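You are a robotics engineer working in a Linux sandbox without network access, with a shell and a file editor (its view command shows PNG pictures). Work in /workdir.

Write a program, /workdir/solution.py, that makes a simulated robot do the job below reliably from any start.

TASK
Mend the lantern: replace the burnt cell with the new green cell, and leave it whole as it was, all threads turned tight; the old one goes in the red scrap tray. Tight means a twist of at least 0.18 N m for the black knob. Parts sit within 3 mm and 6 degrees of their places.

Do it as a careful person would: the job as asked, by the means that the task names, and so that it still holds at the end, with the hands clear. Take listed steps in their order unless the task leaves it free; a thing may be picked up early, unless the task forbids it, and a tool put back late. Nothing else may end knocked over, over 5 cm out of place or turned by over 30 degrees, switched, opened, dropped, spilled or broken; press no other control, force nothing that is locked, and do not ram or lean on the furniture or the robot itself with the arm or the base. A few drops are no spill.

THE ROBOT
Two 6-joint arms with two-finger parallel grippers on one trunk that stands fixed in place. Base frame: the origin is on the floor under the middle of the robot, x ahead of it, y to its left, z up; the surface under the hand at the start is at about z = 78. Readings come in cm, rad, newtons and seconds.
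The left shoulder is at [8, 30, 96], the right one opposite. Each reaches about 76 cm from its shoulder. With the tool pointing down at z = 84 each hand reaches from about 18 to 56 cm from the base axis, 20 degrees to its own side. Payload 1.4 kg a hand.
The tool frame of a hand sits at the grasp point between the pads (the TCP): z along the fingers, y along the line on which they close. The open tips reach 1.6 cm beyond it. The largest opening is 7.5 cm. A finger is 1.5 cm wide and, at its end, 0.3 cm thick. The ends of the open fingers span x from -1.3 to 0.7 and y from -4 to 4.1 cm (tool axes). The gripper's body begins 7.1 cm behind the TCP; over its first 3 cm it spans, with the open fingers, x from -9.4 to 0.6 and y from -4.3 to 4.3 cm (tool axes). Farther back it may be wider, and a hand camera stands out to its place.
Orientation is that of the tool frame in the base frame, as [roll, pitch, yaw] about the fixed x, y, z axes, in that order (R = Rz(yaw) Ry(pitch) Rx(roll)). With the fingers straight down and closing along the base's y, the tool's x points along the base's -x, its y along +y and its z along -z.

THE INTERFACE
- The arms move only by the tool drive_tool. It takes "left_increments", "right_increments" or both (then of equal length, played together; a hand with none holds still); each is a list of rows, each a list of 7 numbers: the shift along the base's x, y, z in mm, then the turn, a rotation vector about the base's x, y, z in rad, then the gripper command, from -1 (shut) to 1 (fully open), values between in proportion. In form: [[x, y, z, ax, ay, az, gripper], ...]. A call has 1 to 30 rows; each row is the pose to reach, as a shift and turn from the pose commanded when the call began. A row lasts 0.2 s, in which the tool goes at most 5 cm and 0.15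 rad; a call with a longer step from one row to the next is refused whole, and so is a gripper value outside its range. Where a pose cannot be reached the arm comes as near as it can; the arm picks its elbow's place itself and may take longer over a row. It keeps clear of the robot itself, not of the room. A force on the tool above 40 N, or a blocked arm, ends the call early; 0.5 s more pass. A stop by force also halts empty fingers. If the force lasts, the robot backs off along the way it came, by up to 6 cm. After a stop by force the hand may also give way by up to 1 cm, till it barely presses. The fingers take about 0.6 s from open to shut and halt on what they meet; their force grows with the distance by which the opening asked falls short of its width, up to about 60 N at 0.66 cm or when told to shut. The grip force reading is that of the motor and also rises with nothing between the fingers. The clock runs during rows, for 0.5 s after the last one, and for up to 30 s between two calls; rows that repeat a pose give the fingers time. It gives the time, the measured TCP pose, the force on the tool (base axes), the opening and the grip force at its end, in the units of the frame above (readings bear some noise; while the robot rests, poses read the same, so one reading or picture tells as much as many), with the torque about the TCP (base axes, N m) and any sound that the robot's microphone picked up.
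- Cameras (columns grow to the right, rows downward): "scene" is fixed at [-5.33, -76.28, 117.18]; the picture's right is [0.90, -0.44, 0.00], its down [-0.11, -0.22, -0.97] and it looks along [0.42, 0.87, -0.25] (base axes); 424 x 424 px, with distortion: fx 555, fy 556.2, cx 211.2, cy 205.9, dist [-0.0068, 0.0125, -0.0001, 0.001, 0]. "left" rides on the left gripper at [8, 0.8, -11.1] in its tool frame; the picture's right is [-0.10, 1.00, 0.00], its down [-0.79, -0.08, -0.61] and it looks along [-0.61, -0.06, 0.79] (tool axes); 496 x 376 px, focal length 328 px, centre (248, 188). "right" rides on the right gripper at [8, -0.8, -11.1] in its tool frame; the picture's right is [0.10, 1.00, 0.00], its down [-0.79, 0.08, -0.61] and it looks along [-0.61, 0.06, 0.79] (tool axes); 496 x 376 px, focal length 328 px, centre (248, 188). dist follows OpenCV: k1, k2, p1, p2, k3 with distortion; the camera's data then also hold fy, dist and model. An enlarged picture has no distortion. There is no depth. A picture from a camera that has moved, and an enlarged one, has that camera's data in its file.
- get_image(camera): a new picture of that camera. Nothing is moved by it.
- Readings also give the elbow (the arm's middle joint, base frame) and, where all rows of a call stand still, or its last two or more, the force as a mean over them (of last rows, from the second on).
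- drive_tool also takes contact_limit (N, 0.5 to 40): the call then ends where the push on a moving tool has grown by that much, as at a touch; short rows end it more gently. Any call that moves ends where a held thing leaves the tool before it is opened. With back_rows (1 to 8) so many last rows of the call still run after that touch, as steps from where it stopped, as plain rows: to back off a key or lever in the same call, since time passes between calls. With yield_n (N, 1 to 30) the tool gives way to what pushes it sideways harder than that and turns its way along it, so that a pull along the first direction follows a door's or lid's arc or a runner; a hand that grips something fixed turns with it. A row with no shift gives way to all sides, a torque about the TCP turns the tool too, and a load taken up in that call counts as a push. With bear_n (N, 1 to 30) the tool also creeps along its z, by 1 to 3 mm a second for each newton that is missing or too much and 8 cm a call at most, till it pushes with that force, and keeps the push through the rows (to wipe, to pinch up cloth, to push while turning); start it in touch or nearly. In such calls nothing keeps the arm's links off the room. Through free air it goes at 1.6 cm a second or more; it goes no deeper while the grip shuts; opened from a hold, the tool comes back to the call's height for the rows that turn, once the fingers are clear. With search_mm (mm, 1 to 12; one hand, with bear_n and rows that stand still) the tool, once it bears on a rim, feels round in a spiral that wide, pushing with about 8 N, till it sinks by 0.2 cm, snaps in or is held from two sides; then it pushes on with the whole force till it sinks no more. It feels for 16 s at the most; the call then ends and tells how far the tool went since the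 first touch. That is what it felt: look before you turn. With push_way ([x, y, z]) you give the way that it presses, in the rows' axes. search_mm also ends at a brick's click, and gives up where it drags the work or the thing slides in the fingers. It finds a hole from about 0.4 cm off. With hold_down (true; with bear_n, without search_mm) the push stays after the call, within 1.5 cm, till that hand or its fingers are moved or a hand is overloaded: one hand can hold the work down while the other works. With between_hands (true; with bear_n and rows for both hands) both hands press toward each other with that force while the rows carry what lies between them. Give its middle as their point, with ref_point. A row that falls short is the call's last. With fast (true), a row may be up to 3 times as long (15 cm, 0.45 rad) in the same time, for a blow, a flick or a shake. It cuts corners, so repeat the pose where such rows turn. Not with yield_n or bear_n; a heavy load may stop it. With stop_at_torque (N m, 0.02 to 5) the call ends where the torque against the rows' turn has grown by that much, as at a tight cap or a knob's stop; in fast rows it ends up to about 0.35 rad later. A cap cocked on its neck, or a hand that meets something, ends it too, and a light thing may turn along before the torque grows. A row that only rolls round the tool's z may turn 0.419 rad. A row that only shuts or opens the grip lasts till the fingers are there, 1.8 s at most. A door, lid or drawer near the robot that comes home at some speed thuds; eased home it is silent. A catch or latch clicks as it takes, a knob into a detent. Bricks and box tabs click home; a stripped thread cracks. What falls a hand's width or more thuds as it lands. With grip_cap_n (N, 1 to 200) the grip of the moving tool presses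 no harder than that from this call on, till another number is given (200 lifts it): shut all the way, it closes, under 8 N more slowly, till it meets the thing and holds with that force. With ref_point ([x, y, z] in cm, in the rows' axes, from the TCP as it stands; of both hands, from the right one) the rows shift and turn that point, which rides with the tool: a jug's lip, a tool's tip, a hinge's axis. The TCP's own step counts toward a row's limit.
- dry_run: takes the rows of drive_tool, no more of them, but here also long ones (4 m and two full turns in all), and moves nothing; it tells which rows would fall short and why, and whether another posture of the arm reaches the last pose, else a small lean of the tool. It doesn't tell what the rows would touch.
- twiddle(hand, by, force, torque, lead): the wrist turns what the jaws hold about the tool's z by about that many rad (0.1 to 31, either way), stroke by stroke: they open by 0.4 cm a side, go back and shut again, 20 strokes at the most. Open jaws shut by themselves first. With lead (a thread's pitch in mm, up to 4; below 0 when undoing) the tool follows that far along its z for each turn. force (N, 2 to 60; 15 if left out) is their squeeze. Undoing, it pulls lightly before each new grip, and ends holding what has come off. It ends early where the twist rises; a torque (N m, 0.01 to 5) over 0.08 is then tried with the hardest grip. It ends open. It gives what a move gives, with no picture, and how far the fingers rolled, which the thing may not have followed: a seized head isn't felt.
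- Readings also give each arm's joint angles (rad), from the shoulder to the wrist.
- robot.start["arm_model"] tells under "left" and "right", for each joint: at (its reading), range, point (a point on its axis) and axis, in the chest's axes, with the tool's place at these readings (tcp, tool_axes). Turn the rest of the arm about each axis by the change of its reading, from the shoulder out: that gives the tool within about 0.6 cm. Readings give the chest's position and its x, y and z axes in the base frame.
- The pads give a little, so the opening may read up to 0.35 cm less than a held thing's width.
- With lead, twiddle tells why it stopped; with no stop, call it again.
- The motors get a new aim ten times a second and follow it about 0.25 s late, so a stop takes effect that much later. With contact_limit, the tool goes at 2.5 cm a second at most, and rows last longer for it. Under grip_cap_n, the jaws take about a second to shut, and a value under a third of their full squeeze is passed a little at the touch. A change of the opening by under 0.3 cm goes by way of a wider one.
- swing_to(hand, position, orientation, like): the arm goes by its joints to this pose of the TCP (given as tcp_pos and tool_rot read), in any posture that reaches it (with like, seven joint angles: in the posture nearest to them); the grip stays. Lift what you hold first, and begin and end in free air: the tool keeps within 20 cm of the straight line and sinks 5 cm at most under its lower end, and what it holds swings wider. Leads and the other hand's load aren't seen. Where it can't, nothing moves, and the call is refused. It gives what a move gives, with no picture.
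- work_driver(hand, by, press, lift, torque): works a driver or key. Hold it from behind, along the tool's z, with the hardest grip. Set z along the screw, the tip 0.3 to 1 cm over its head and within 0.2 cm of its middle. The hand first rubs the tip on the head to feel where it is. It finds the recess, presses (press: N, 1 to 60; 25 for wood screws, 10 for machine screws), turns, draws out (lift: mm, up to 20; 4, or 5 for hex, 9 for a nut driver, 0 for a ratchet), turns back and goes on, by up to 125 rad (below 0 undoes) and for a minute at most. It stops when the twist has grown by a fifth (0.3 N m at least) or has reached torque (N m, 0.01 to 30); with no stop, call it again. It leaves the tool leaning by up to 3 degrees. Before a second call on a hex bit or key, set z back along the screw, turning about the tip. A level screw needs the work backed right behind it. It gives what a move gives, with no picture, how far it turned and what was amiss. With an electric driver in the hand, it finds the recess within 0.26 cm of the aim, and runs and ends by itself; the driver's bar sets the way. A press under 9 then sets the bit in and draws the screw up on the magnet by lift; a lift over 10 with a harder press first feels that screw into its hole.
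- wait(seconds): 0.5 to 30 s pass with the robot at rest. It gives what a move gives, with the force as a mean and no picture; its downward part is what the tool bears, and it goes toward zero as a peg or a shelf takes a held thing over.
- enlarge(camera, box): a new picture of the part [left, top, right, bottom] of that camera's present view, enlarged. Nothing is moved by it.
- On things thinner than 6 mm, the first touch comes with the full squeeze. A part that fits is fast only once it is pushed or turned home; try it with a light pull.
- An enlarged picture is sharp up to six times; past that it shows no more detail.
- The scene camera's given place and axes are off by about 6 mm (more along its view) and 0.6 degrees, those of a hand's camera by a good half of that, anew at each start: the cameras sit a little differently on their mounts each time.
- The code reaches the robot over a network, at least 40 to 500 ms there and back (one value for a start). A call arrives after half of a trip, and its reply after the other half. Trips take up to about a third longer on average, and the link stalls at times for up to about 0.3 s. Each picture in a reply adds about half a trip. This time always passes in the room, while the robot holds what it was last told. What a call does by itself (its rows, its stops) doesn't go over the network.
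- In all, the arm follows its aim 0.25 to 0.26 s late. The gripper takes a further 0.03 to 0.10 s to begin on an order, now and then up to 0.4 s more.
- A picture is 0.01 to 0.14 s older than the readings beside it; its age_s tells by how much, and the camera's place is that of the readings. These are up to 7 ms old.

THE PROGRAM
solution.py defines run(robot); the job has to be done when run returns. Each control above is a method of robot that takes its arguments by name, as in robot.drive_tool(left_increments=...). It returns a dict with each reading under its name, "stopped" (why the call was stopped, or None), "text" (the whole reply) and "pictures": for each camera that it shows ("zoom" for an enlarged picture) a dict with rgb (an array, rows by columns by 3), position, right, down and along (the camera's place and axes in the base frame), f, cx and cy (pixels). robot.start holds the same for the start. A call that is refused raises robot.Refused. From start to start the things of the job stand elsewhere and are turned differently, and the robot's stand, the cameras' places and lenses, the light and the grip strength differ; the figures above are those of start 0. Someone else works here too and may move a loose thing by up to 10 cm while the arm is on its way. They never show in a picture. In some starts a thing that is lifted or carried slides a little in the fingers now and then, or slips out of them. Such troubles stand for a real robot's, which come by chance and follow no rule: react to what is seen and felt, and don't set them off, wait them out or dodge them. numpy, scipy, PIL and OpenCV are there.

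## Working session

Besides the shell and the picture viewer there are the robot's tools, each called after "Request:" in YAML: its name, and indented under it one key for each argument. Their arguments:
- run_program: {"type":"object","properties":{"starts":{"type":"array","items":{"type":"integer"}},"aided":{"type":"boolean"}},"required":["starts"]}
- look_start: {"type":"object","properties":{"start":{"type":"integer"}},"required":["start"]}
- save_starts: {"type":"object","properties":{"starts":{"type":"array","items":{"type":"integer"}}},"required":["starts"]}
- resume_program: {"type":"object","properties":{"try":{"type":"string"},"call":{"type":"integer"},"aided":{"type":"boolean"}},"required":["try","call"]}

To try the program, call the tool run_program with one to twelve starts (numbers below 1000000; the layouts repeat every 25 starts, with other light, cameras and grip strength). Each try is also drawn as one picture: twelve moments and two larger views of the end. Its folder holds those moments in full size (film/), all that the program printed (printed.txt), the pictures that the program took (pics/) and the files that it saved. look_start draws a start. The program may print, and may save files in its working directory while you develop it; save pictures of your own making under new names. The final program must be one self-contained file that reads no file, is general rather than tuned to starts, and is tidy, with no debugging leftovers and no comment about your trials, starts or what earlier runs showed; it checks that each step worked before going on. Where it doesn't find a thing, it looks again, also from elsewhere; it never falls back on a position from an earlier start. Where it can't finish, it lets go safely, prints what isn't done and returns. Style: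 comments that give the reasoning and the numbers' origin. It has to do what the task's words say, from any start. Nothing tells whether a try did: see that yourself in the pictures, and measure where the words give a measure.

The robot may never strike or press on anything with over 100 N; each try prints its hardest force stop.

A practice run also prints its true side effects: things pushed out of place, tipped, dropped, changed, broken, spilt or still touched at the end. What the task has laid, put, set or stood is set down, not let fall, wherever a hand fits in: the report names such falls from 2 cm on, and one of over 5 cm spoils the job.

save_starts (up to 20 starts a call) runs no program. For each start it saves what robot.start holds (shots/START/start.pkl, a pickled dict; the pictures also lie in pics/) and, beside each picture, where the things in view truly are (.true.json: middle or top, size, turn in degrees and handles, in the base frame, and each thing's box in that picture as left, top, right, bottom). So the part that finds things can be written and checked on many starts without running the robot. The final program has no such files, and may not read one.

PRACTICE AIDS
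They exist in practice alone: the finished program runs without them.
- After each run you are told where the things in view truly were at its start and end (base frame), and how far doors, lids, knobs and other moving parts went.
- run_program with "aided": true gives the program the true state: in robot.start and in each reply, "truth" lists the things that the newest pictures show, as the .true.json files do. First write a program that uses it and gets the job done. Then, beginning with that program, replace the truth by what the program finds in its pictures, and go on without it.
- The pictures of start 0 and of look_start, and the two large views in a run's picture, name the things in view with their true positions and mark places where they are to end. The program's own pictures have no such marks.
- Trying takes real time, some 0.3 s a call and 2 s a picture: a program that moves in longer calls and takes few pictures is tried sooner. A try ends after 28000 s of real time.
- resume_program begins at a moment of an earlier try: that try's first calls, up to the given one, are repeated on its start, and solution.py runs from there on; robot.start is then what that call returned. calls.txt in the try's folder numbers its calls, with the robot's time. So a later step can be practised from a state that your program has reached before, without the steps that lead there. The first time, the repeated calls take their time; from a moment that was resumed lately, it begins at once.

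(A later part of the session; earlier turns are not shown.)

View /workdir/m.png

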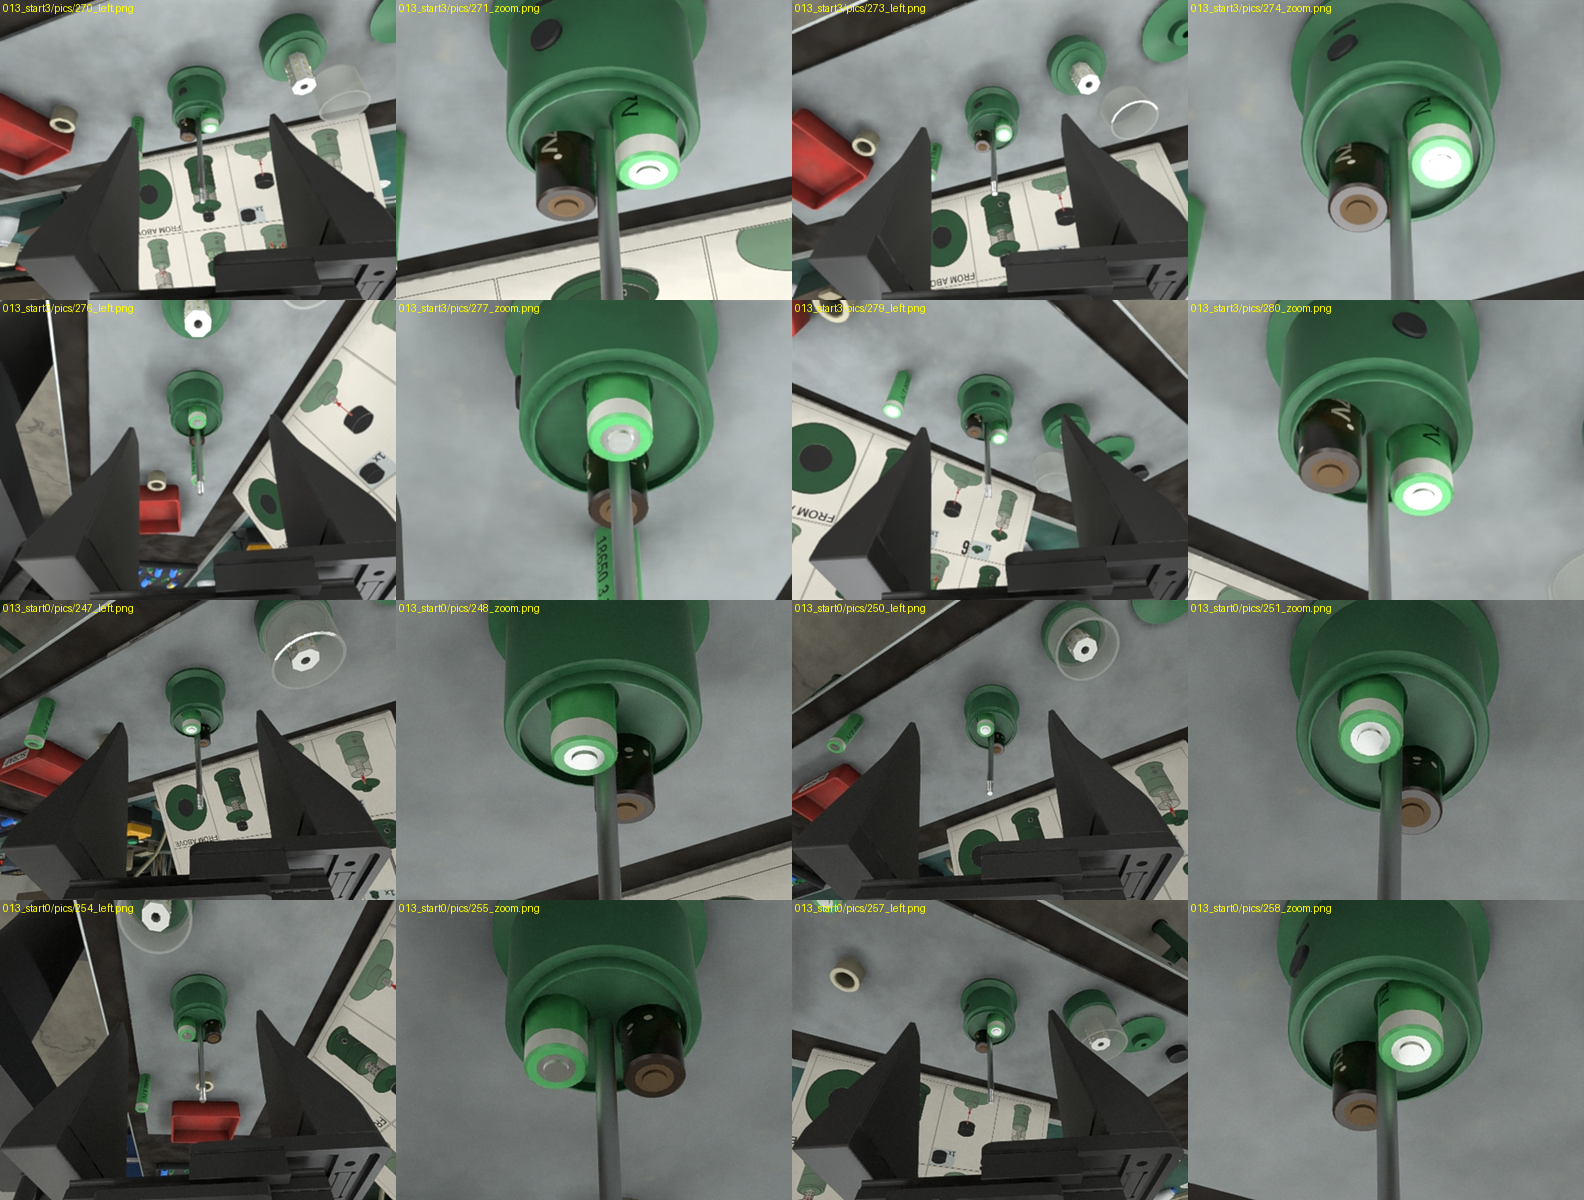

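```bash
cd /workdir && ls && wc -l src/* && cat src/geo.py && cat src/arm.py
```

```text
all010.pkl
all010b.pkl
an1.py
an2.py
build.py
kin.py
m.png
m0.png
m1.png
m2.png
mock.py
mont.py
pics
runs
shots
sn.sh
solution.py
src
start0
t1.py
t10.py
t2.py
t3.py
t4.py
t5.py
t6.py
t7.py
t8.py
t9.py
tab.py
util.py
  274 src/arm.py
   36 src/arm0.py
   91 src/arm1.py
   19 src/devlog.py
  107 src/ex1.py
   86 src/geo.py
  117 src/vis0.py
  730 total
import numpy as np
import cv2
from scipy.spatial.transform import Rotation

UP = np.array([0.0, 0.0, 1.0])


def unit(v):
    return v / np.linalg.norm(v)


def rot(v):
    """Rotation matrix of a rotation vector."""
    return cv2.Rodrigues(np.array(v, float))[0]


def rotvec(R):
    return Rotation.from_matrix(R).as_rotvec()


def turn(degrees):
    """Rotation about the vertical, anticlockwise from above."""
    return rot(UP * np.radians(degrees))


def swing(a, b):
    """Rotation vector of the shortest turn from direction a to direction b."""
    c = np.cross(a, b)
    s = np.linalg.norm(c)
    return c * (np.arctan2(s, a @ b) / s) if s > 1e-9 else np.zeros(3)


def angle(a, b):
    return np.degrees(np.linalg.norm(swing(unit(a), unit(b))))


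def wrap(degrees):
    return (degrees + 180.0) % 360.0 - 180.0


def heading(v):
    return np.degrees(np.arctan2(v[1], v[0]))


def at(xy, z):
    return np.array([xy[0], xy[1], z], float)


def across(axis):
    """Two unit vectors square to an axis."""
    e = unit(np.cross(axis, [0.0, 1.0, 0.0] if abs(axis[1]) < 0.9 else [1.0, 0.0, 0.0]))
    return e, np.cross(axis, e)


class Pose:
    """A rigid placement: x -> R x + p."""

    def __init__(self, p=(0, 0, 0), R=np.eye(3)):
        self.p, self.R = np.array(p, float), np.array(R, float)

    def __call__(self, x):
        return np.asarray(x, float) @ self.R.T + self.p

    def __matmul__(self, other):
        return Pose(self(other.p), self.R @ other.R)

    def inv(self):
        return Pose(-self.R.T @ self.p, self.R.T)

    @property
    def axis(self):
        return self.R[:, 2]

    def shifted(self, d):
        return Pose(self.p + d, self.R)

    def raised(self, h):
        """Slid along its own axis."""
        return self.shifted(self.axis * h)

    def turned(self, R, about):
        return Pose(about + R @ (self.p - about), R @ self.R)

    def toward(self, other, share):
        return Pose(self.p + (other.p - self.p) * share,
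                    rot(rotvec(other.R @ self.R.T) * share) @ self.R)
from geo import *
from vis0 import *

DEG = np.pi / 180
REAL_JOINTS = [0, 1, 3, 4, 5, 6]


class Trouble(Exception):
    pass


class Chain:
    """The six real joints of an arm (the third of the seven listed never moves)."""

    def __init__(self, model, chest):
        real = REAL_JOINTS
        self.zero, self.range = (np.array(model[k])[real] for k in ("at", "range"))
        self.points = chest(np.array(model["point"])[real])
        self.axes = np.array([unit(chest.R @ a) for a in np.array(model["axis"])[real]])
        u, _, v = np.linalg.svd(np.array(model["tool_axes"]).T)
        self.tool = chest @ Pose(model["tcp"], u @ v)

    def forward(self, q):
        """Tool pose, Jacobian, and a point on each joint's axis."""
        R, t, points, axes = np.eye(3), np.zeros(3), np.zeros((6, 3)), np.zeros((6, 3))
        for j in range(6):
            points[j], axes[j] = R @ self.points[j] + t, R @ self.axes[j]
            R = R @ rot(self.axes[j] * (q[j] - self.zero[j]))
            t = points[j] - R @ self.points[j]
        tool = Pose(t, R) @ self.tool
        return tool, np.vstack([np.cross(axes, tool.p - points).T, axes.T]), points

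    def inverse(self, goal, q):
        """Joint angles near q for a pose, and by how much (about cm) they miss it."""
        weight = np.array([1, 1, 1, 20, 20, 20.0])
        for _ in range(30):
            tool, J, _ = self.forward(q)
            miss = np.r_[goal.p - tool.p, rotvec(goal.R @ tool.R.T)] * weight
            if np.linalg.norm(miss) < 1e-3:
                break
            J = J * weight[:, None]
            step = np.linalg.solve(J.T @ J + 0.05 * np.eye(6), J.T @ miss)
            q = np.clip(q + step * min(1, 0.4 / np.abs(step).max()), *self.range.T)
        return q, np.linalg.norm(miss)

    def loads(self, q, push):
        """Joint torques (N m) from the links' weight, and those it takes to push with the tool."""
        tool, J, p = self.forward(q)
        centres = np.array([p[0], (p[1] + p[2]) / 2, (p[2] + p[3]) / 2, (p[3] + p[4]) / 2,
                            p[5], tool([-3.5, 0, -9])])
        kg = np.array([0, 1.4, 1.0, 0.45, 0.4, 0.6])
        moments = np.array([kg[j:] @ (centres[j:] - p[j]) for j in range(6)]) / 100
        return (np.cross(moments, -9.81 * UP) * J[3:].T).sum(1), J[:3].T @ push / 100


OFFSET, FLEX, BASE, MOUNT, SPOT = slice(0, 6), slice(6, 8), slice(8, 11), slice(11, 17), slice(17, 19)
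ERROR_MEAN = np.r_[np.zeros(6), 0.05 * DEG, 1.4 * DEG, 0.5, 0.3 * DEG, 1.2 * DEG, np.zeros(8)]
ERROR_SPREAD = np.r_[np.array([0.01, 1.5, 1.5, 5, 3, 4]) * DEG, 0.1 * DEG, 0.6 * DEG,
                     1.5, DEG, DEG, 0.25, 0.25, 0.35, [0.4 * DEG] * 3, 50, 50]
PLAY = np.array([0.22, 0.05, 0.05, 0.1, 0.12, 0.12]) * DEG
STIFFNESS = np.array([80, 80, 80, 10, 10, 10.0])
FRICTION = np.array([8, 18, 18, 14, 14, 14]) * 1e-3
NO_PUSH = np.zeros(3)
FINGER = np.array([[0.3, 1.1, -1.8], [0.63, 0.18, 1.6], [0.38, 0, 1.6], [-0.82, -0.02, 1.38], [-3.7, 0.08, -2.2]])
BOARD_Z = 78.8


class Hand:
    def __init__(self, robot, side, start):
        self.robot, self.side = robot, side
        chest = Pose(start["chest position"], np.array(start["chest axes"]).T)
        self.chain = Chain(start["arm_model"][side], chest)
        self.shoulder = self.chain.points[0]
        self.q = np.array(start[side + "_joint angles"])[REAL_JOINTS]
        self.errors, self.cov = ERROR_MEAN.copy(), np.diag(ERROR_SPREAD ** 2)
        self.drag = np.array([-FRICTION, FRICTION])
        self.way, self.slack, self.push, self.jaws = np.zeros(6), np.zeros(6), NO_PUSH, 1.0
        self.take(start)
        self.command = self.read
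        self.wide = View(start["pictures"][side])
        self.bracket = self.read.inv() @ self.wide.read

    @property
    def eye(self):
        mount = self.errors[MOUNT]
        return self.bracket @ Pose(mount[:3], rot(mount[3:]))

    def take(self, reply):
        side = self.side
        self.reply, self.gap = reply, reply[side + "_finger_gap"]
        self.read = Pose(reply[side + "_tcp_pos"],
                         Rotation.from_euler("xyz", reply[side + "_tool_rot"]).as_matrix())
        q = self.chain.inverse(self.read, np.array(reply[side + "_joint angles"])[REAL_JOINTS])[0]
        self.slack = np.clip(self.slack + self.q - q, -PLAY, PLAY)
        self.q = q

    def base(self, errors):
        dz, *tilt = errors[BASE]
        return Pose(UP * dz).turned(rot([*tilt, 0]), self.shoulder + UP * dz)

    def bend(self, q, push, errors):
        weight, pushing = self.chain.loads(q, push)
        return errors[OFFSET] + np.repeat(errors[FLEX], 3) * (weight - pushing)

    def tool(self, errors=None):
        errors = self.errors if errors is None else errors
        links = self.q + self.slack + self.bend(self.q, self.push, errors)
        return self.base(errors) @ self.chain.forward(links)[0]

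    def motors(self, goal, q, push=NO_PUSH):
        miss = 0
        for _ in range(2):
            bend = self.bend(q, push, self.errors)
            links, miss = self.chain.inverse(self.base(self.errors).inv() @ goal, q + bend)
            q = links - bend
        spare = np.min([q - self.chain.range[:, 0], np.minimum(self.chain.range[:, 1], [9, 9, 9, 1.4, 9, 9]) - q]) - 10 * miss
        return q, spare

    def send(self, commands, fast=False, **options):
        rows, last, reach = [], self.command, 2.9 if fast else 0.97
        for goal in commands:
            steps = max(np.linalg.norm(goal.p - last.p) / 5, np.linalg.norm(rotvec(goal.R @ last.R.T)) / 0.15)
            n = int(steps / reach) + 1
            rows += [last.toward(goal, (k + 1) / n) for k in range(n)]
            last = goal
        for first in range(0, len(rows), 30):
            part, origin = rows[first:first + 30], self.command
            increments = [[*map(float, (r.p - origin.p) * 10), *map(float, rotvec(r.R @ origin.R.T)), self.jaws]
                          for r in part]
            if fast:
                options["fast"] = True
            self.take(self.robot.drive_tool(**{self.side + "_increments": increments}, **options))
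            self.command = part[-1]
            if self.reply["stopped"]:
                self.command = self.read
                return False
        return True

    def follow(self, goals, push=NO_PUSH, rest=2, fast=False):
        before = self.q
        q, commands = self.q + self.slack, []
        for goal in goals:
            ahead, spare = self.motors(goal, q, push)
            if spare < -3:
                raise Trouble(f'the {self.side} arm cannot reach {goal.p.round(1)}')
            self.way = np.where(np.abs(ahead - q) > 5e-4, np.sign(ahead - q), self.way)
            q = ahead
            aim = q + self.way * PLAY + np.where(self.way > 0, self.drag[1], self.drag[0]) * np.abs(self.way)
            aim = aim + self.chain.loads(q, push)[1] / STIFFNESS
            commands.append(self.chain.forward(aim)[0])
        self.push = push
        done = self.send(commands + commands[-1:] * rest, fast)
        if done and not push.any():
            for j in np.flatnonzero((self.q - before) * self.way > 0.003):
                k = int(self.way[j] > 0)
                self.drag[k, j] += 0.6 * np.clip(aim[j] - self.q[j] - self.drag[k, j], -0.006, 0.006)
            self.drag = np.clip(self.drag, [-1.7 * FRICTION, 0.3 * FRICTION], [-0.3 * FRICTION, 1.7 * FRICTION])
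        log('follow', self, goal=goal, aim=aim, before=before, want=q)
        return done

    def go(self, goal, step=3.0, **options):
        here = self.tool()
        n = int(max(np.linalg.norm(goal.p - here.p) / step, np.linalg.norm(rotvec(goal.R @ here.R.T)) / 0.11)) + 1
        shares = np.arange(1, n + 1) / n
        if n > 2:
            shares = np.r_[shares[:-1], 1 - 0.4 / n, 1 - 0.1 / n, 1]
        return self.follow([here.toward(goal, s) for s in shares], **options)

    def settle(self, goal, within=0.12, tries=3):
        for _ in range(tries):
            if np.linalg.norm(self.tool().p - goal.p) < within and np.linalg.norm(rotvec(goal.R @ self.tool().R.T)) < DEG:
                break
            self.go(goal, 1.5)

    def open(self, gap):
        self.jaws = float(np.clip(gap / 3.75 - 1, -1, 1))
        self.send([self.command])

    def shut(self, force):
        self.jaws = -1.0
        self.send([self.command], grip_cap_n=force)

    def camera(self, view, errors=None):
        errors = self.errors if errors is None else errors
        mount = errors[MOUNT]
        return self.tool(errors) @ self.read.inv() @ view.read @ Pose(mount[:3], rot(mount[3:]))

    def look(self, at=None, radius=None):
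        if at is None:
            self.shot = self.robot.get_image(camera=self.side)
            picture = self.shot["pictures"][self.side]
        else:
            self.wide.pose = self.tool() @ self.eye
            u, v = self.wide.project(at)
            w, h = self.wide.w, self.wide.h
            share = np.clip(2 * radius * self.wide.f[0] / np.linalg.norm(at - self.wide.pose.p) / h, 1 / 6, 1)
            left, top = np.clip(u - w * share / 2, 0, w * (1 - share)), np.clip(v - h * share / 2, 0, h * (1 - share))
            self.shot = self.robot.enlarge(camera=self.side, box=[int(left), int(top), int(left + w * share), int(top + h * share)])
            picture = self.shot["pictures"]["zoom"]
        view = View(picture)
        view.pose = self.camera(view)
        tool, g = self.tool(), self.gap / 2
        for side in (-1, 1):
            outline = np.array([(0.8, g - 0.15, 1.8), (-1, g - 0.15, 1.6), (0.8, g + 0.4, 1.8), (0.9, g - 0.2, -6), (0.9, g + 3.2, -6), (-9, g - 0.2, -6)])
            cv2.fillConvexPoly(view.hidden, cv2.convexHull(view.project(tool(outline * [1, side, 1])).round().astype(np.int32)), 1)
        front = [(x, y, -6) for x in (0.9, -9.4) for y in (-7, 7)]
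        cv2.fillConvexPoly(view.hidden, cv2.convexHull(view.project(tool(front)).round().astype(np.int32)), 1)
        log('look', self, pic=picture, pose=view.pose)
        return view

    def learn(self, miss, rounds=2):
        """Iterated Kalman update; miss(errors) is a residual in units of its own spread."""
        x, prior = self.errors.copy(), self.errors
        for _ in range(rounds):
            r = miss(x)
            J = np.array([miss(x + e * 1e-4) - r for e in np.eye(len(x))]).T / 1e-4
            gain = self.cov @ J.T @ np.linalg.inv(J @ self.cov @ J.T + np.eye(len(r)))
            x = prior - gain @ (r + J @ (prior - x))
        self.errors, self.cov = x, self.cov - gain @ J @ self.cov

    def learn_mount(self, view):
        points, ways = [], []
        for side in (-1, 1):
            corners = (FINGER + [0, self.gap / 2, 0]) * [1, side, 1]
            for a, b, n in zip(corners, corners[1:], (12, 3, 6, 12)):
                points.append(np.linspace(a, b, n + 2)[1:-1])
                ways.append(np.tile(unit(a - b) * side, (n, 1)))
        points, ways = np.vstack(points), np.vstack(ways)
        nominal = self.read.inv() @ view.read

        def pixels(mount, X=points):
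            return view.project(X, nominal @ Pose(mount[:3], rot(mount[3:])))

        mount, prior = self.errors[MOUNT].copy(), np.diag(ERROR_SPREAD[MOUNT] ** -2.0)
        for reach in (16, 12, 8, 5, 3, 2):
            uv = pixels(mount)
            normals = (pixels(mount, points + ways * 0.01) - uv)[:, ::-1] * [1, -1]
            normals /= np.linalg.norm(normals, axis=1)[:, None]
            offsets, strength = seek(view, uv, normals, np.full(len(uv), "dark"), reach)
            J = np.array([((pixels(mount + e * 1e-4) - uv) * normals).sum(1) / 1e-4 for e in np.eye(6)]).T
            step = np.zeros(6)
            for scale in (reach, reach / 2, max(0.5, reach / 4)):
                weight = np.clip((strength - 0.03) / 0.08, 0, 1) / (1 + ((offsets - J @ step) / scale) ** 2) ** 2
                step = np.linalg.solve(J.T @ (J * weight[:, None]) + prior, J.T @ (weight * offsets) - prior @ mount)
            mount += step
        good = (np.abs(offsets - J @ step) < 0.7) & (strength > 0.08)
        if min(part.mean() for part in np.split(good, 2)) < 0.55:
            return False
        self.learn(lambda x: ((pixels(x[MOUNT]) - uv) * normals).sum(1)[good] - offsets[good])
        return True

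    def learn_upright(self, view, pose, height=9.0):
        seen = view.pose.inv() @ pose

        def miss(x):
            found = self.camera(view, x) @ seen
            return np.r_[(found([0, 0, height]) - at(x[SPOT], BOARD_Z + height)) / 0.1, found.axis[:2] / (0.3 * DEG)]

        self.learn(miss)
        view.pose = self.camera(view)
        return view.pose @ seen

    def forget_spot(self, spread):
        self.cov[SPOT, SPOT] += np.eye(2) * spread ** 2

    def aimed(self, point, yaw, lean, pinch=(0, 0, 0), about=None):
        """Tool pose with `pinch` at a point; yaw counts from the direction away from the shoulder."""
        R = turn(heading((point if about is None else about) - self.shoulder) + yaw) @ rot([0, -lean * DEG, 0]) @ np.diag([-1.0, 1, -1])
        return Pose(point - R @ pinch, R)

    def pinching(self, point, yaw, lean, ahead=0.4):
        """Tool pose for an upright round thing: the fingertips' lowest corner is level with `point` on its axis."""
        pose = self.aimed(point, yaw, lean, (0.5, 0, 1.6))
        return pose.shifted(-np.cross(pose.R[:, 1], UP) * ahead)
```

```bash
cd /workdir && cat src/vis0.py && cat src/devlog.py && cat src/ex1.py
```

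```text
from geo import *
class View:
    def __init__(s,pic,pose=None):
        s.rgb=np.asarray(pic['rgb']).astype(np.float32)
        u,_,v=np.linalg.svd(np.array([pic['right'],pic['down'],pic['along']],float).T)
        s.read=Pose(pic['position'],u@v);s.pose=pose or s.read
        s.f=np.array([pic['f'],pic.get('fy',pic['f'])]);s.c=np.array([pic['cx'],pic['cy']],float)-0.5
        s.h,s.w=s.rgb.shape[:2]
        if 'dist' in pic:
            K=np.array([[s.f[0],0,s.c[0]],[0,s.f[1],s.c[1]],[0,0,1]]);s.rgb=cv2.undistort(s.rgb,K,np.array(pic['dist'],float))
        s.hidden=np.zeros((s.h,s.w),np.uint8)
        b=cv2.GaussianBlur(s.rgb,(0,0),0.8);R,G,B=b[...,0],b[...,1],b[...,2];lum=b.mean(2)
        s.maps={'green':(G-(R+B)/2)/(lum+15),'dark':-0.45*np.log(b.max(2)+12)}
        s.soft=cv2.GaussianBlur(s.rgb,(0,0),0.5)
    def project(s,X,pose=None):
        pose=pose or s.pose;x=(np.asarray(X)-pose.p)@pose.R
        return x[...,:2]/np.maximum(x[...,2:],1e-3)*s.f+s.c
    def ray(s,uv):
        uv=np.asarray(uv,float);d=np.concatenate([(uv-s.c)/s.f,np.ones(uv.shape[:-1]+(1,))],-1)
        return d@s.pose.R.T
    def on_plane(s,uv,z):
        d=s.ray(uv);return s.pose.p+d*((z-s.pose.p[2])/d[...,2:])
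    def sample(s,img,uv):
        uv=np.asarray(uv,np.float32)
        return cv2.remap(img,uv[...,0],uv[...,1],cv2.INTER_LINEAR,borderMode=cv2.BORDER_REPLICATE)
# solids: (z0,z1,r0,r1,material)
def blocked(solids,pose,eye,X,shrink=0.0):
    inv=pose.inv();c=inv(eye);d=inv(X)-c;hit=np.zeros(len(X),bool)
    dz=np.where(np.abs(d[:,2])<1e-6,1e-6,d[:,2])
    for z0,z1,r0,r1,_ in solids:
        ta,tb=(z0+shrink-c[2])/dz,(z1-shrink-c[2])/dz
        lo,hi=np.maximum(np.minimum(ta,tb),0),np.minimum(np.maximum(ta,tb),1)
        k=(r1-r0)/(z1-z0);ra=r0-shrink+k*(c[2]-z0);rb=k*d[:,2]
        A=d[:,0]**2+d[:,1]**2-rb**2;B=c[0]*d[:,0]+c[1]*d[:,1]-ra*rb;C=c[0]**2+c[1]**2-ra**2
        mid=np.clip(-B/np.where(np.abs(A)<1e-9,1e-9,A),lo,np.maximum(lo,hi))
        hit|=(lo<hi)&(np.min([A*t*t+2*B*t+C for t in(lo,hi,mid)],0)<0)
    return hit
def outline(view,bodies,k,step=0.25):
    """samples on the silhouette of body k"""
    solids,pose=bodies[k];eye=view.pose.p;c=pose.inv()(eye)
    X=[];T=[];O=[];M=[];I=[]
    for i,(z0,z1,r0,r1,m) in enumerate(solids):
        if m is None: continue
        for e,(r,z) in enumerate(((r0,z0),(r1,z1))):
            a=np.linspace(0,2*np.pi,max(12,int(2*np.pi*r/step)),endpoint=False)
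            rad=np.c_[np.cos(a),np.sin(a),0*a]
            X.append(rad*r+[0,0,z]);T.append(np.c_[-np.sin(a),np.cos(a),0*a]);O.append(rad);M+=[m]*len(a);I+=[i*3+e]*len(a)
        dist=np.hypot(c[0],c[1]);rc=r0+(r1-r0)*(c[2]-z0)/(z1-z0)
        if abs(rc)<dist and z1-z0>step:
            for sg in(-1,1):
                a=np.arctan2(c[1],c[0])+sg*np.arccos(rc/dist);rad=np.array([np.cos(a),np.sin(a),0])
                n=int((z1-z0)/step);t=((np.arange(n)+.5)/n)[:,None]
                p0,p1=rad*r0+[0,0,z0],rad*r1+[0,0,z1]
                X.append(p0+(p1-p0)*t);T.append(np.tile(unit(p1-p0),(n,1)));O.append(np.tile(rad,(n,1)));M+=[m]*n;I+=[i*3+2]*n
    X=pose(np.vstack(X));T=np.vstack(T)@pose.R.T;O=np.vstack(O)@pose.R.T;M=np.array(M);I=np.array(I)
    N=np.cross(X-eye,T);N/=np.linalg.norm(N,axis=1)[:,None];N*=np.sign((N*O).sum(1))[:,None]
    keep=np.ones(len(X),bool);out=X+N*0.02;far=X+N*0.12;far=eye+(far-eye)*3
    for so,po in bodies:
        keep&=~blocked(so,po,eye,out)
        for m in set(M):
            same=[x for x in so if x[4]==m];sel=keep&(M==m)
            if same and sel.any(): keep[sel]=~blocked(same,po,eye,far[sel])
    uv=view.project(X);n=(N@view.pose.R)[:,:2];n/=np.linalg.norm(n,axis=1)[:,None]
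    keep&=(uv[:,0]>3)&(uv[:,0]<view.w-4)&(uv[:,1]>3)&(uv[:,1]<view.h-4)
    iu=np.clip(uv,0,[view.w-1,view.h-1]).round().astype(int);keep&=view.hidden[iu[:,1],iu[:,0]]==0
    return X[keep],N[keep],uv[keep],n[keep],M[keep],I[keep]
def seek(view,uv,n,M,reach):
    s=np.arange(-reach-2,reach+2.01,0.5);t=n[:,::-1]*[1,-1]
    off=np.zeros(len(uv));strength=np.zeros(len(uv))
    for m in set(M):
        k=M==m;P=uv[k,None]+s[None,:,None]*n[k,None]
        def slope(img):
            v=sum(view.sample(img,P+d*t[k,None]) for d in(-1.5,0,1.5))/3
            return v[:,:-4]-v[:,4:]
        g=slope(view.maps[m]);ss=s[2:-2]
        j=np.argmax(np.minimum(g,.25+.2*g)*np.exp(-.5*(ss/reach)**2),1);rows=np.arange(len(j))
        l=np.linalg.norm(slope(view.soft),axis=2)
        j2=np.clip(np.argmax(np.where(np.abs(ss[None]-ss[j][:,None])<=1.5,l,0),1),1,len(ss)-2);a,b,c=l[rows,j2-1],l[rows,j2],l[rows,j2+1]
        off[k]=ss[j2]+.5*np.clip((a-c)/np.minimum(2*(a-2*b+c),-1e-6),-1,1);strength[k]=g[rows,j]
    return off,strength
def coarse(view,bodies,ks,window):
    S=[outline(view,bodies,k,.35) for k in ks];uv,n,M=[np.concatenate([x[i] for x in S]) for i in(2,3,4)]
    st=max(1,int(window/25));g=np.arange(-int(window),int(window)+1,st);du,dv=np.meshgrid(g,g);score=np.zeros(du.shape)
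    for m in set(M):
        b=cv2.GaussianBlur(view.maps[m],(0,0),max(1.5,st*1.2));sc=max(1.5,st*1.2)*2.5/8
        G=np.pad(np.dstack([cv2.Sobel(b,-1,1,0),cv2.Sobel(b,-1,0,1)])*sc*(view.hidden==0)[...,None],((g[-1]+2-g[0],)*2,(g[-1]+2-g[0],)*2,(0,0)))
        for (u,v),nn in zip(uv[M==m].round().astype(int)+g[-1]+2-g[0],n[M==m]):
            p=G[v+g[0]:v+g[-1]+1:st,u+g[0]:u+g[-1]+1:st]
            score+=np.clip(-(p@nn)-.7*np.abs(p@[nn[1],-nn[0]]),0,.2)
    score*=np.exp(-.15*(du**2+dv**2)/window**2)
    j=np.unravel_index(np.argmax(score),score.shape)
    return np.array([du[j],dv[j]],float),score[j]/max(len(uv),1)/.2
def fit(view,bodies,ks,window=0,sig=(1.0,4.0),reaches=(10,8,6,4,3,2.5,2.5)):
    bodies=list(bodies);X=np.vstack([outline(view,bodies,k)[0] for k in ks]);cen=X.mean(0)
    def move(R,about,t=0):
        for k in ks: bodies[k]=(bodies[k][0],bodies[k][1].turned(R,about).shifted(t))
    if window:
        d,sc=coarse(view,bodies,ks,window);u=view.project(cen)
        R=rot(swing(unit(view.ray(u)),unit(view.ray(u+d))));move(R,view.pose.p);cen=view.pose.p+R@(cen-view.pose.p)
    e1,e2=across(bodies[ks[0]][1].axis);x=np.zeros(5);P=np.diag(1/np.array([sig[0]]*3+[np.radians(sig[1])]*2)**2)
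    for reach in reaches:
        S=[outline(view,bodies,k) for k in ks];X,N,uv,n,M,I=[np.concatenate(z) for z in zip(*S)]
        off,st=seek(view,uv,n,M,reach)
        px=view.f[0]/((X-view.pose.p)@view.pose.axis)*np.linalg.norm(X-view.pose.p,axis=1)/((X-view.pose.p)@view.pose.axis)
        px=view.f[0]/((X-view.pose.p)@view.pose.axis)/np.linalg.norm((N@view.pose.R)[:,:2],axis=1)
        J=np.c_[N,(np.cross(e1,X-cen)*N).sum(1),(np.cross(e2,X-cen)*N).sum(1)]*px[:,None]
        w0=np.clip((st-.03)/.08,0,1);d=np.zeros(5)
        for sc in(reach,reach/2,max(.6,reach/4),max(.5,reach/5)):
            r=off-J@d;w=w0/(1+(r/sc)**2)**2/4
            H=J.T@(J*w[:,None])+P;d=np.linalg.solve(H,J.T@(w*off)-P@x)
        x+=d;move(rot(e1*d[3]+e2*d[4]),cen,d[:3]);cen=cen+d[:3]
    r=off-J@d;good=(np.abs(r)<1.2)&(w0>.5)
    return bodies,dict(share=good.mean(),n=len(r),rms=np.sqrt(np.mean(r[good]**2)),sd=np.sqrt(np.diag(np.linalg.inv(H))),uv=uv,nn=n,off=off,good=good,I=I,r=r/px,K=np.concatenate([[k]*len(s[0]) for k,s in zip(ks,S)]),J=J,w=w,px=px,N=N,X=X)
def draw(view,res,scale=2):
    im=cv2.resize(np.clip(view.rgb*1.3,0,255).astype(np.uint8),None,fx=scale,fy=scale,interpolation=cv2.INTER_CUBIC)
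    for u,g in zip(res['uv'],res['good']): cv2.circle(im,tuple(((u+.5)*scale-.5).round().astype(int).tolist()),1,(255,255,0) if g else (255,0,0),-1)
    return im
import pickle, time
np.set_printoptions(precision=2,suppress=True,linewidth=220)
LOG=[]
def log(kind,h,**kw):
    r={k:v for k,v in h.reply.items() if k not in('pictures','arm_model')}
    d=dict(kind=kind,side=h.side,r=r,q=h.q.copy(),slack=h.slack.copy(),way=h.way.copy(),push=h.push,errors=h.errors.copy(),drag=h.drag.copy(),tool=h.tool(),**kw)
    d={k:((v.p,v.R) if isinstance(v,Pose) else v) for k,v in d.items()}
    if kind=='look': d['truth']=h.shot.get('truth');d['keys']=list(h.shot)
    if 'pic' in d: d['pic']={k:v for k,v in d['pic'].items() if k!='rgb'}
    with open('log.pkl','ab') as f: pickle.dump(d,f)
    if kind=='follow':
        T=h.tool();g=kw['goal']
        note('   mv t',r['t'],'at',T.p,'err',T.p-g.p,np.degrees(rotvec(T.R@g.R.T)).round(1),'e',((kw['aim']-h.q)*1e3).round(0),'F',r.get(h.side+'_mean force',r[h.side+'_wrist_force']),r[h.side+'_ft_torque'],'gap',h.gap,r['stopped'] or '',[x for x in r['text'].split('\n') if not x.startswith(('left_','right_','chest','t:','left joints'))] or '')
def note(*a):
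    with open('notes.txt','a') as f: print(*a,file=f)
def tru(h,*names):
    return ' | '.join(f"{t['name']} {t.get('centre')} {t.get('yaw')} {t.get('tilt')}" for t in h.shot.get('truth',[]) if any(n in t['name'] for n in names) and 'centre' in t)
def T(r,name):
    return ([t for t in r['truth'] if name in t['name']]+[None])[0]
BODY=[(0,.05,3.66,3.66,'green'),(.05,.6,3.66,3.0,'green'),(.6,4.8,3,3,'green')]
SLEEVE=[(4.8,7.35,3,3,'green')]
GLOBE=[(7.35,11.8,2.7,2.7,None)]
HAT=[(11.8,11.85,3.5,3.5,'green'),(11.85,12.7,3.5,1.19,'green'),(12.7,13.8,1.19,1.19,'green')]
def KNOB(d,m='dark'): return [(13.8+d,15.2+d,1.38,1.38,m),(15.2+d,15.5+d,1.38,.3,m)]
PINCH=np.array([-.45,0,.4])
class Job:
    def __init__(s,robot):
        s.robot=robot;s.h=Hand(robot,'left',robot.start);s.rise=0;s.ztip=13.4
    def checkpoint(s,name):
        def plain(x):
            if isinstance(x,(Pose,Chain,Hand,Job)): return (type(x).__name__,{k:plain(v) for k,v in x.__dict__.items() if k not in('robot','reply','shot','wide')})
            return x
        pickle.dump(plain(s),open(f'cp_{name}.pkl','wb'));note('CHECKPOINT',name,s.h.reply['t'])
    def see(s,shape,window=0,sig=(1,4),learn=True,height=9):
        h=s.h;v=h.look();p=s.L
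        for w in([window,15] if window>30 else [window]):
            b,res=fit(v,[(shape,p)],[0],window=w,sig=sig,reaches=(14,12,10,8,6,4,3,2.5,2.5) if window else (10,8,6,4,3,2.5));p=b[0][1]
        pre=p
        if res['share']<.4: raise Trouble('lost')
        if res['share']>.5:
            if learn: p=h.learn_upright(v,p,height)
            s.L=p
        note('see',round(res['share'],2),res['n'],round(res['rms'],2),'pre',pre([0,0,14.6]),np.degrees(pre.axis[:2]),'post',p([0,0,14.6]),np.degrees(p.axis[:2]),tru(h,'knob','body','hat'))
        return v
    def view_from(s,point,yaw,lean,d):
        h=s.h;R=h.aimed(point,yaw,lean).R
        h.go(Pose(point-R@(h.eye.p+h.eye.axis*d),R),3.5,rest=1)
    def begin(s):
        h=s.h;v=h.look();note('mount',h.learn_mount(v),h.errors[MOUNT])
        L=np.array(T(s.robot.start,'lantern body')['centre']);s.L=Pose(at(L,78.8));h.errors[SPOT]=L[:2]
        h.go(h.aimed(h.tool().p+[-4,0,11],0,15));h.look()
        h.go(h.aimed(np.array([29,24,104.]),-10,10));h.look()
        for y,l,d in[(0,20,32),(-45,25,28),(0,3,28),(45,25,28),(0,30,26)]:
            s.view_from(s.L([0,0,8.5]),y,l,d);s.see(BODY+SLEEVE+GLOBE+HAT+KNOB(0),70 if d==32 else 40,(2,8))
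        note('errors',np.degrees(h.errors[:8]),h.errors[8],np.degrees(h.errors[9:11]),h.errors[11:14])
        best=(0,0)
        for lean in(15,20,25,30,35):
            span=100
            for sg in(-1,1):
                q=h.q
                for y in range(0,105,5):
                    q,sp=h.motors(h.aimed(s.L([0,0,15.6]),sg*y,lean,PINCH),q)
                    if sp<.1: span=min(span,y-5);break
            if span>best[0]+5:best=(span,lean)
        s.span,s.lean=best;note('span',best)
    def G(s,yaw,dz=0): return s.h.pinching(s.L([0,0,s.ztip+s.rise])+UP*dz,yaw,s.lean)
    def arc(s,a,b,step,**kw):
        n=int(abs(b-a)/step)+1;f=np.r_[0,np.arange(1,n)/n,1-.3/n,1]
        return s.h.follow([s.G(a+(b-a)*k) for k in f],**kw)
    def undo(s):
        h=s.h;sp=s.span
        h.go(s.G(0,4));s.see(BODY+SLEEVE+GLOBE+HAT+KNOB(0),20);h.go(s.G(0),1.5);s.see(BODY+SLEEVE+GLOBE+HAT+KNOB(0),20);s.arc(0,-sp,7.5);turns=0
        for i in range(40):
            h.forget_spot(.3);s.see(BODY+SLEEVE+GLOBE+HAT+KNOB(s.rise,None),20)
            k,b=T(h.shot,'knob'),T(h.shot,'hat')
            if k and b: s.rise=k['centre'][2]-b['centre'][2]-2
            h.settle(s.G(-sp),tries=2)
            h.shut(60 if i==0 else 25)
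            push=-UP*(20 if i==0 else 6)
            if i==0:h.follow([s.G(-sp)],push)
            s.arc(-sp,sp,6,push=push,rest=1);turns+=sp/180
            h.follow([s.G(sp)],rest=0)
            if turns>4:
                h.go(s.G(sp,.7));h.look();k,b=T(h.shot,'knob'),T(h.shot,'hat');note('lift',turns,tru(h,'knob','body','hat'))
                if k['centre'][2]-b['centre'][2]-2>s.rise+.35: s.yaw=sp;note('FREE',turns);return
                h.go(s.G(sp))
            h.open(5.5)
            if turns>3: s.ztip=14.0
            s.arc(sp,-sp,12,fast=True)
    def spy(s,z):
        r=s.r;r.look();r.look(s.L([0,0,z]),5)
    def park(s,lift,drop,dx,dy,lean,ztip):
        h=s.h;top=s.L([0,0,ztip]);up=top+UP*lift
        h.go(h.pinching(top+UP*1,0,lean),.5);h.go(h.pinching(up,0,lean),1);h.look();h.look(s.L([0,0,14]),4);note(tru(h,'knob','body','hat','globe','tower','cell'));s.spy(ztip+lift-2)
        p=up+[dx,dy,0];h.go(h.pinching(p,0,lean),2);low=p-UP*(lift+drop)
        h.go(h.pinching(low+UP*1,0,lean),2);h.look();h.go(h.pinching(low-UP*.1,0,lean),.4);h.open(7.5);h.look();h.look(low,4);note(tru(h,'knob','body','hat','globe','tower','cell'))
        h.go(h.pinching(low+UP*6,0,lean),2);h.look();h.look(low,4);h.go(h.pinching(at(p,97),0,25))
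    def pick(s,shape,ztip,lean,force):
        h=s.h;h.go(h.pinching(s.L([0,0,18])-[3,0,0],0,lean));h.forget_spot(.5);s.see(shape,20);h.look(s.L([0,0,11]),5)
        h.go(h.pinching(s.L([0,0,16]),0,lean));h.go(h.pinching(s.L([0,0,ztip]),0,lean),1.5);s.see(shape,10,learn=False);h.settle(h.pinching(s.L([0,0,ztip]),0,lean));h.shut(force);h.look()
    def strip(s,apart):
        h=s.h;h.go(s.G(s.yaw,2.5),1);s.ztip+=2.5;s.arc(s.yaw,0,7);s.ztip-=1.5
        r=s.r=Hand(s.robot,'right',s.robot.start);p=s.L([0,0,17]);R=r.aimed(p,0,68).R
        r.go(r.aimed(r.tool().p+[-4,0,8],0,30));r.go(Pose(p-R@(r.eye.p+r.eye.axis*36),R))
        s.park(2,14.8+s.rise,-3,30,max(25,s.lean),s.ztip+s.rise);s.checkpoint('knob')
        s.pick(BODY+SLEEVE+GLOBE+HAT,12.9,25,15);s.park(5,11.5,-3,22,25,12.9);s.checkpoint('hat')
        if apart:
            s.pick(BODY+SLEEVE+GLOBE,10,25,10);s.park(8.5,7.6,5,16,25,10)
            s.pick(BODY+SLEEVE,10,25,20);s.park(11.5,4.8,-3,11,25,10)
        else:
            s.pick(BODY+SLEEVE+GLOBE,5.6,32,20);s.park(11.5,4.8,-3,12,32,5.6)
        s.checkpoint('open')
        for y,l,d in[(0,20,27),(0,0,27),(-55,10,27),(55,10,27)]:
            s.view_from(s.L([0,0,9]),y,l,d);h.look();h.look(s.L([0,0,5.5]),4.5);note(tru(h,'knob','body','hat','globe','tower','cell'))
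def limits(robot):
    h=Hand(robot,'left',robot.start);h.go(h.aimed(h.tool().p+[-4,0,11],0,15))
    def goq(q):
        q0=h.q.copy();n=int(np.abs(q-q0).max()/.25)+1;h.send([h.chain.forward(q0+(q-q0)*(k+1)/n)[0] for k in range(n)]+[h.chain.forward(q)[0]]*2,fast=True)
    goq(np.array([-.3,.1,1.2,1.2,1.57,0]))
    for j5 in(1.57,1.25,.95,1.9):
        for j6 in(-2,-1.5,-1,-.5,0,.5,1,1.5,2)[::1 if j5 in(1.57,.95) else -1]:
            q=np.array([-.3,.1,1.2,1.53,j5,j6]);goq(q);note('lim',j5,j6,h.q[3].round(3),((q-h.q)*1e3).round(0),h.reply['text'].count('reach'))
def run(robot):
    c=T(robot.start,'green cell');L=T(robot.start,'lantern body')['centre']
    if L[1]==25: return limits(robot)
    j=Job(robot);t=time.time();j.begin();j.checkpoint('begun');j.undo();j.checkpoint('free');j.strip(L[1]==20);print(time.time()-t)
```

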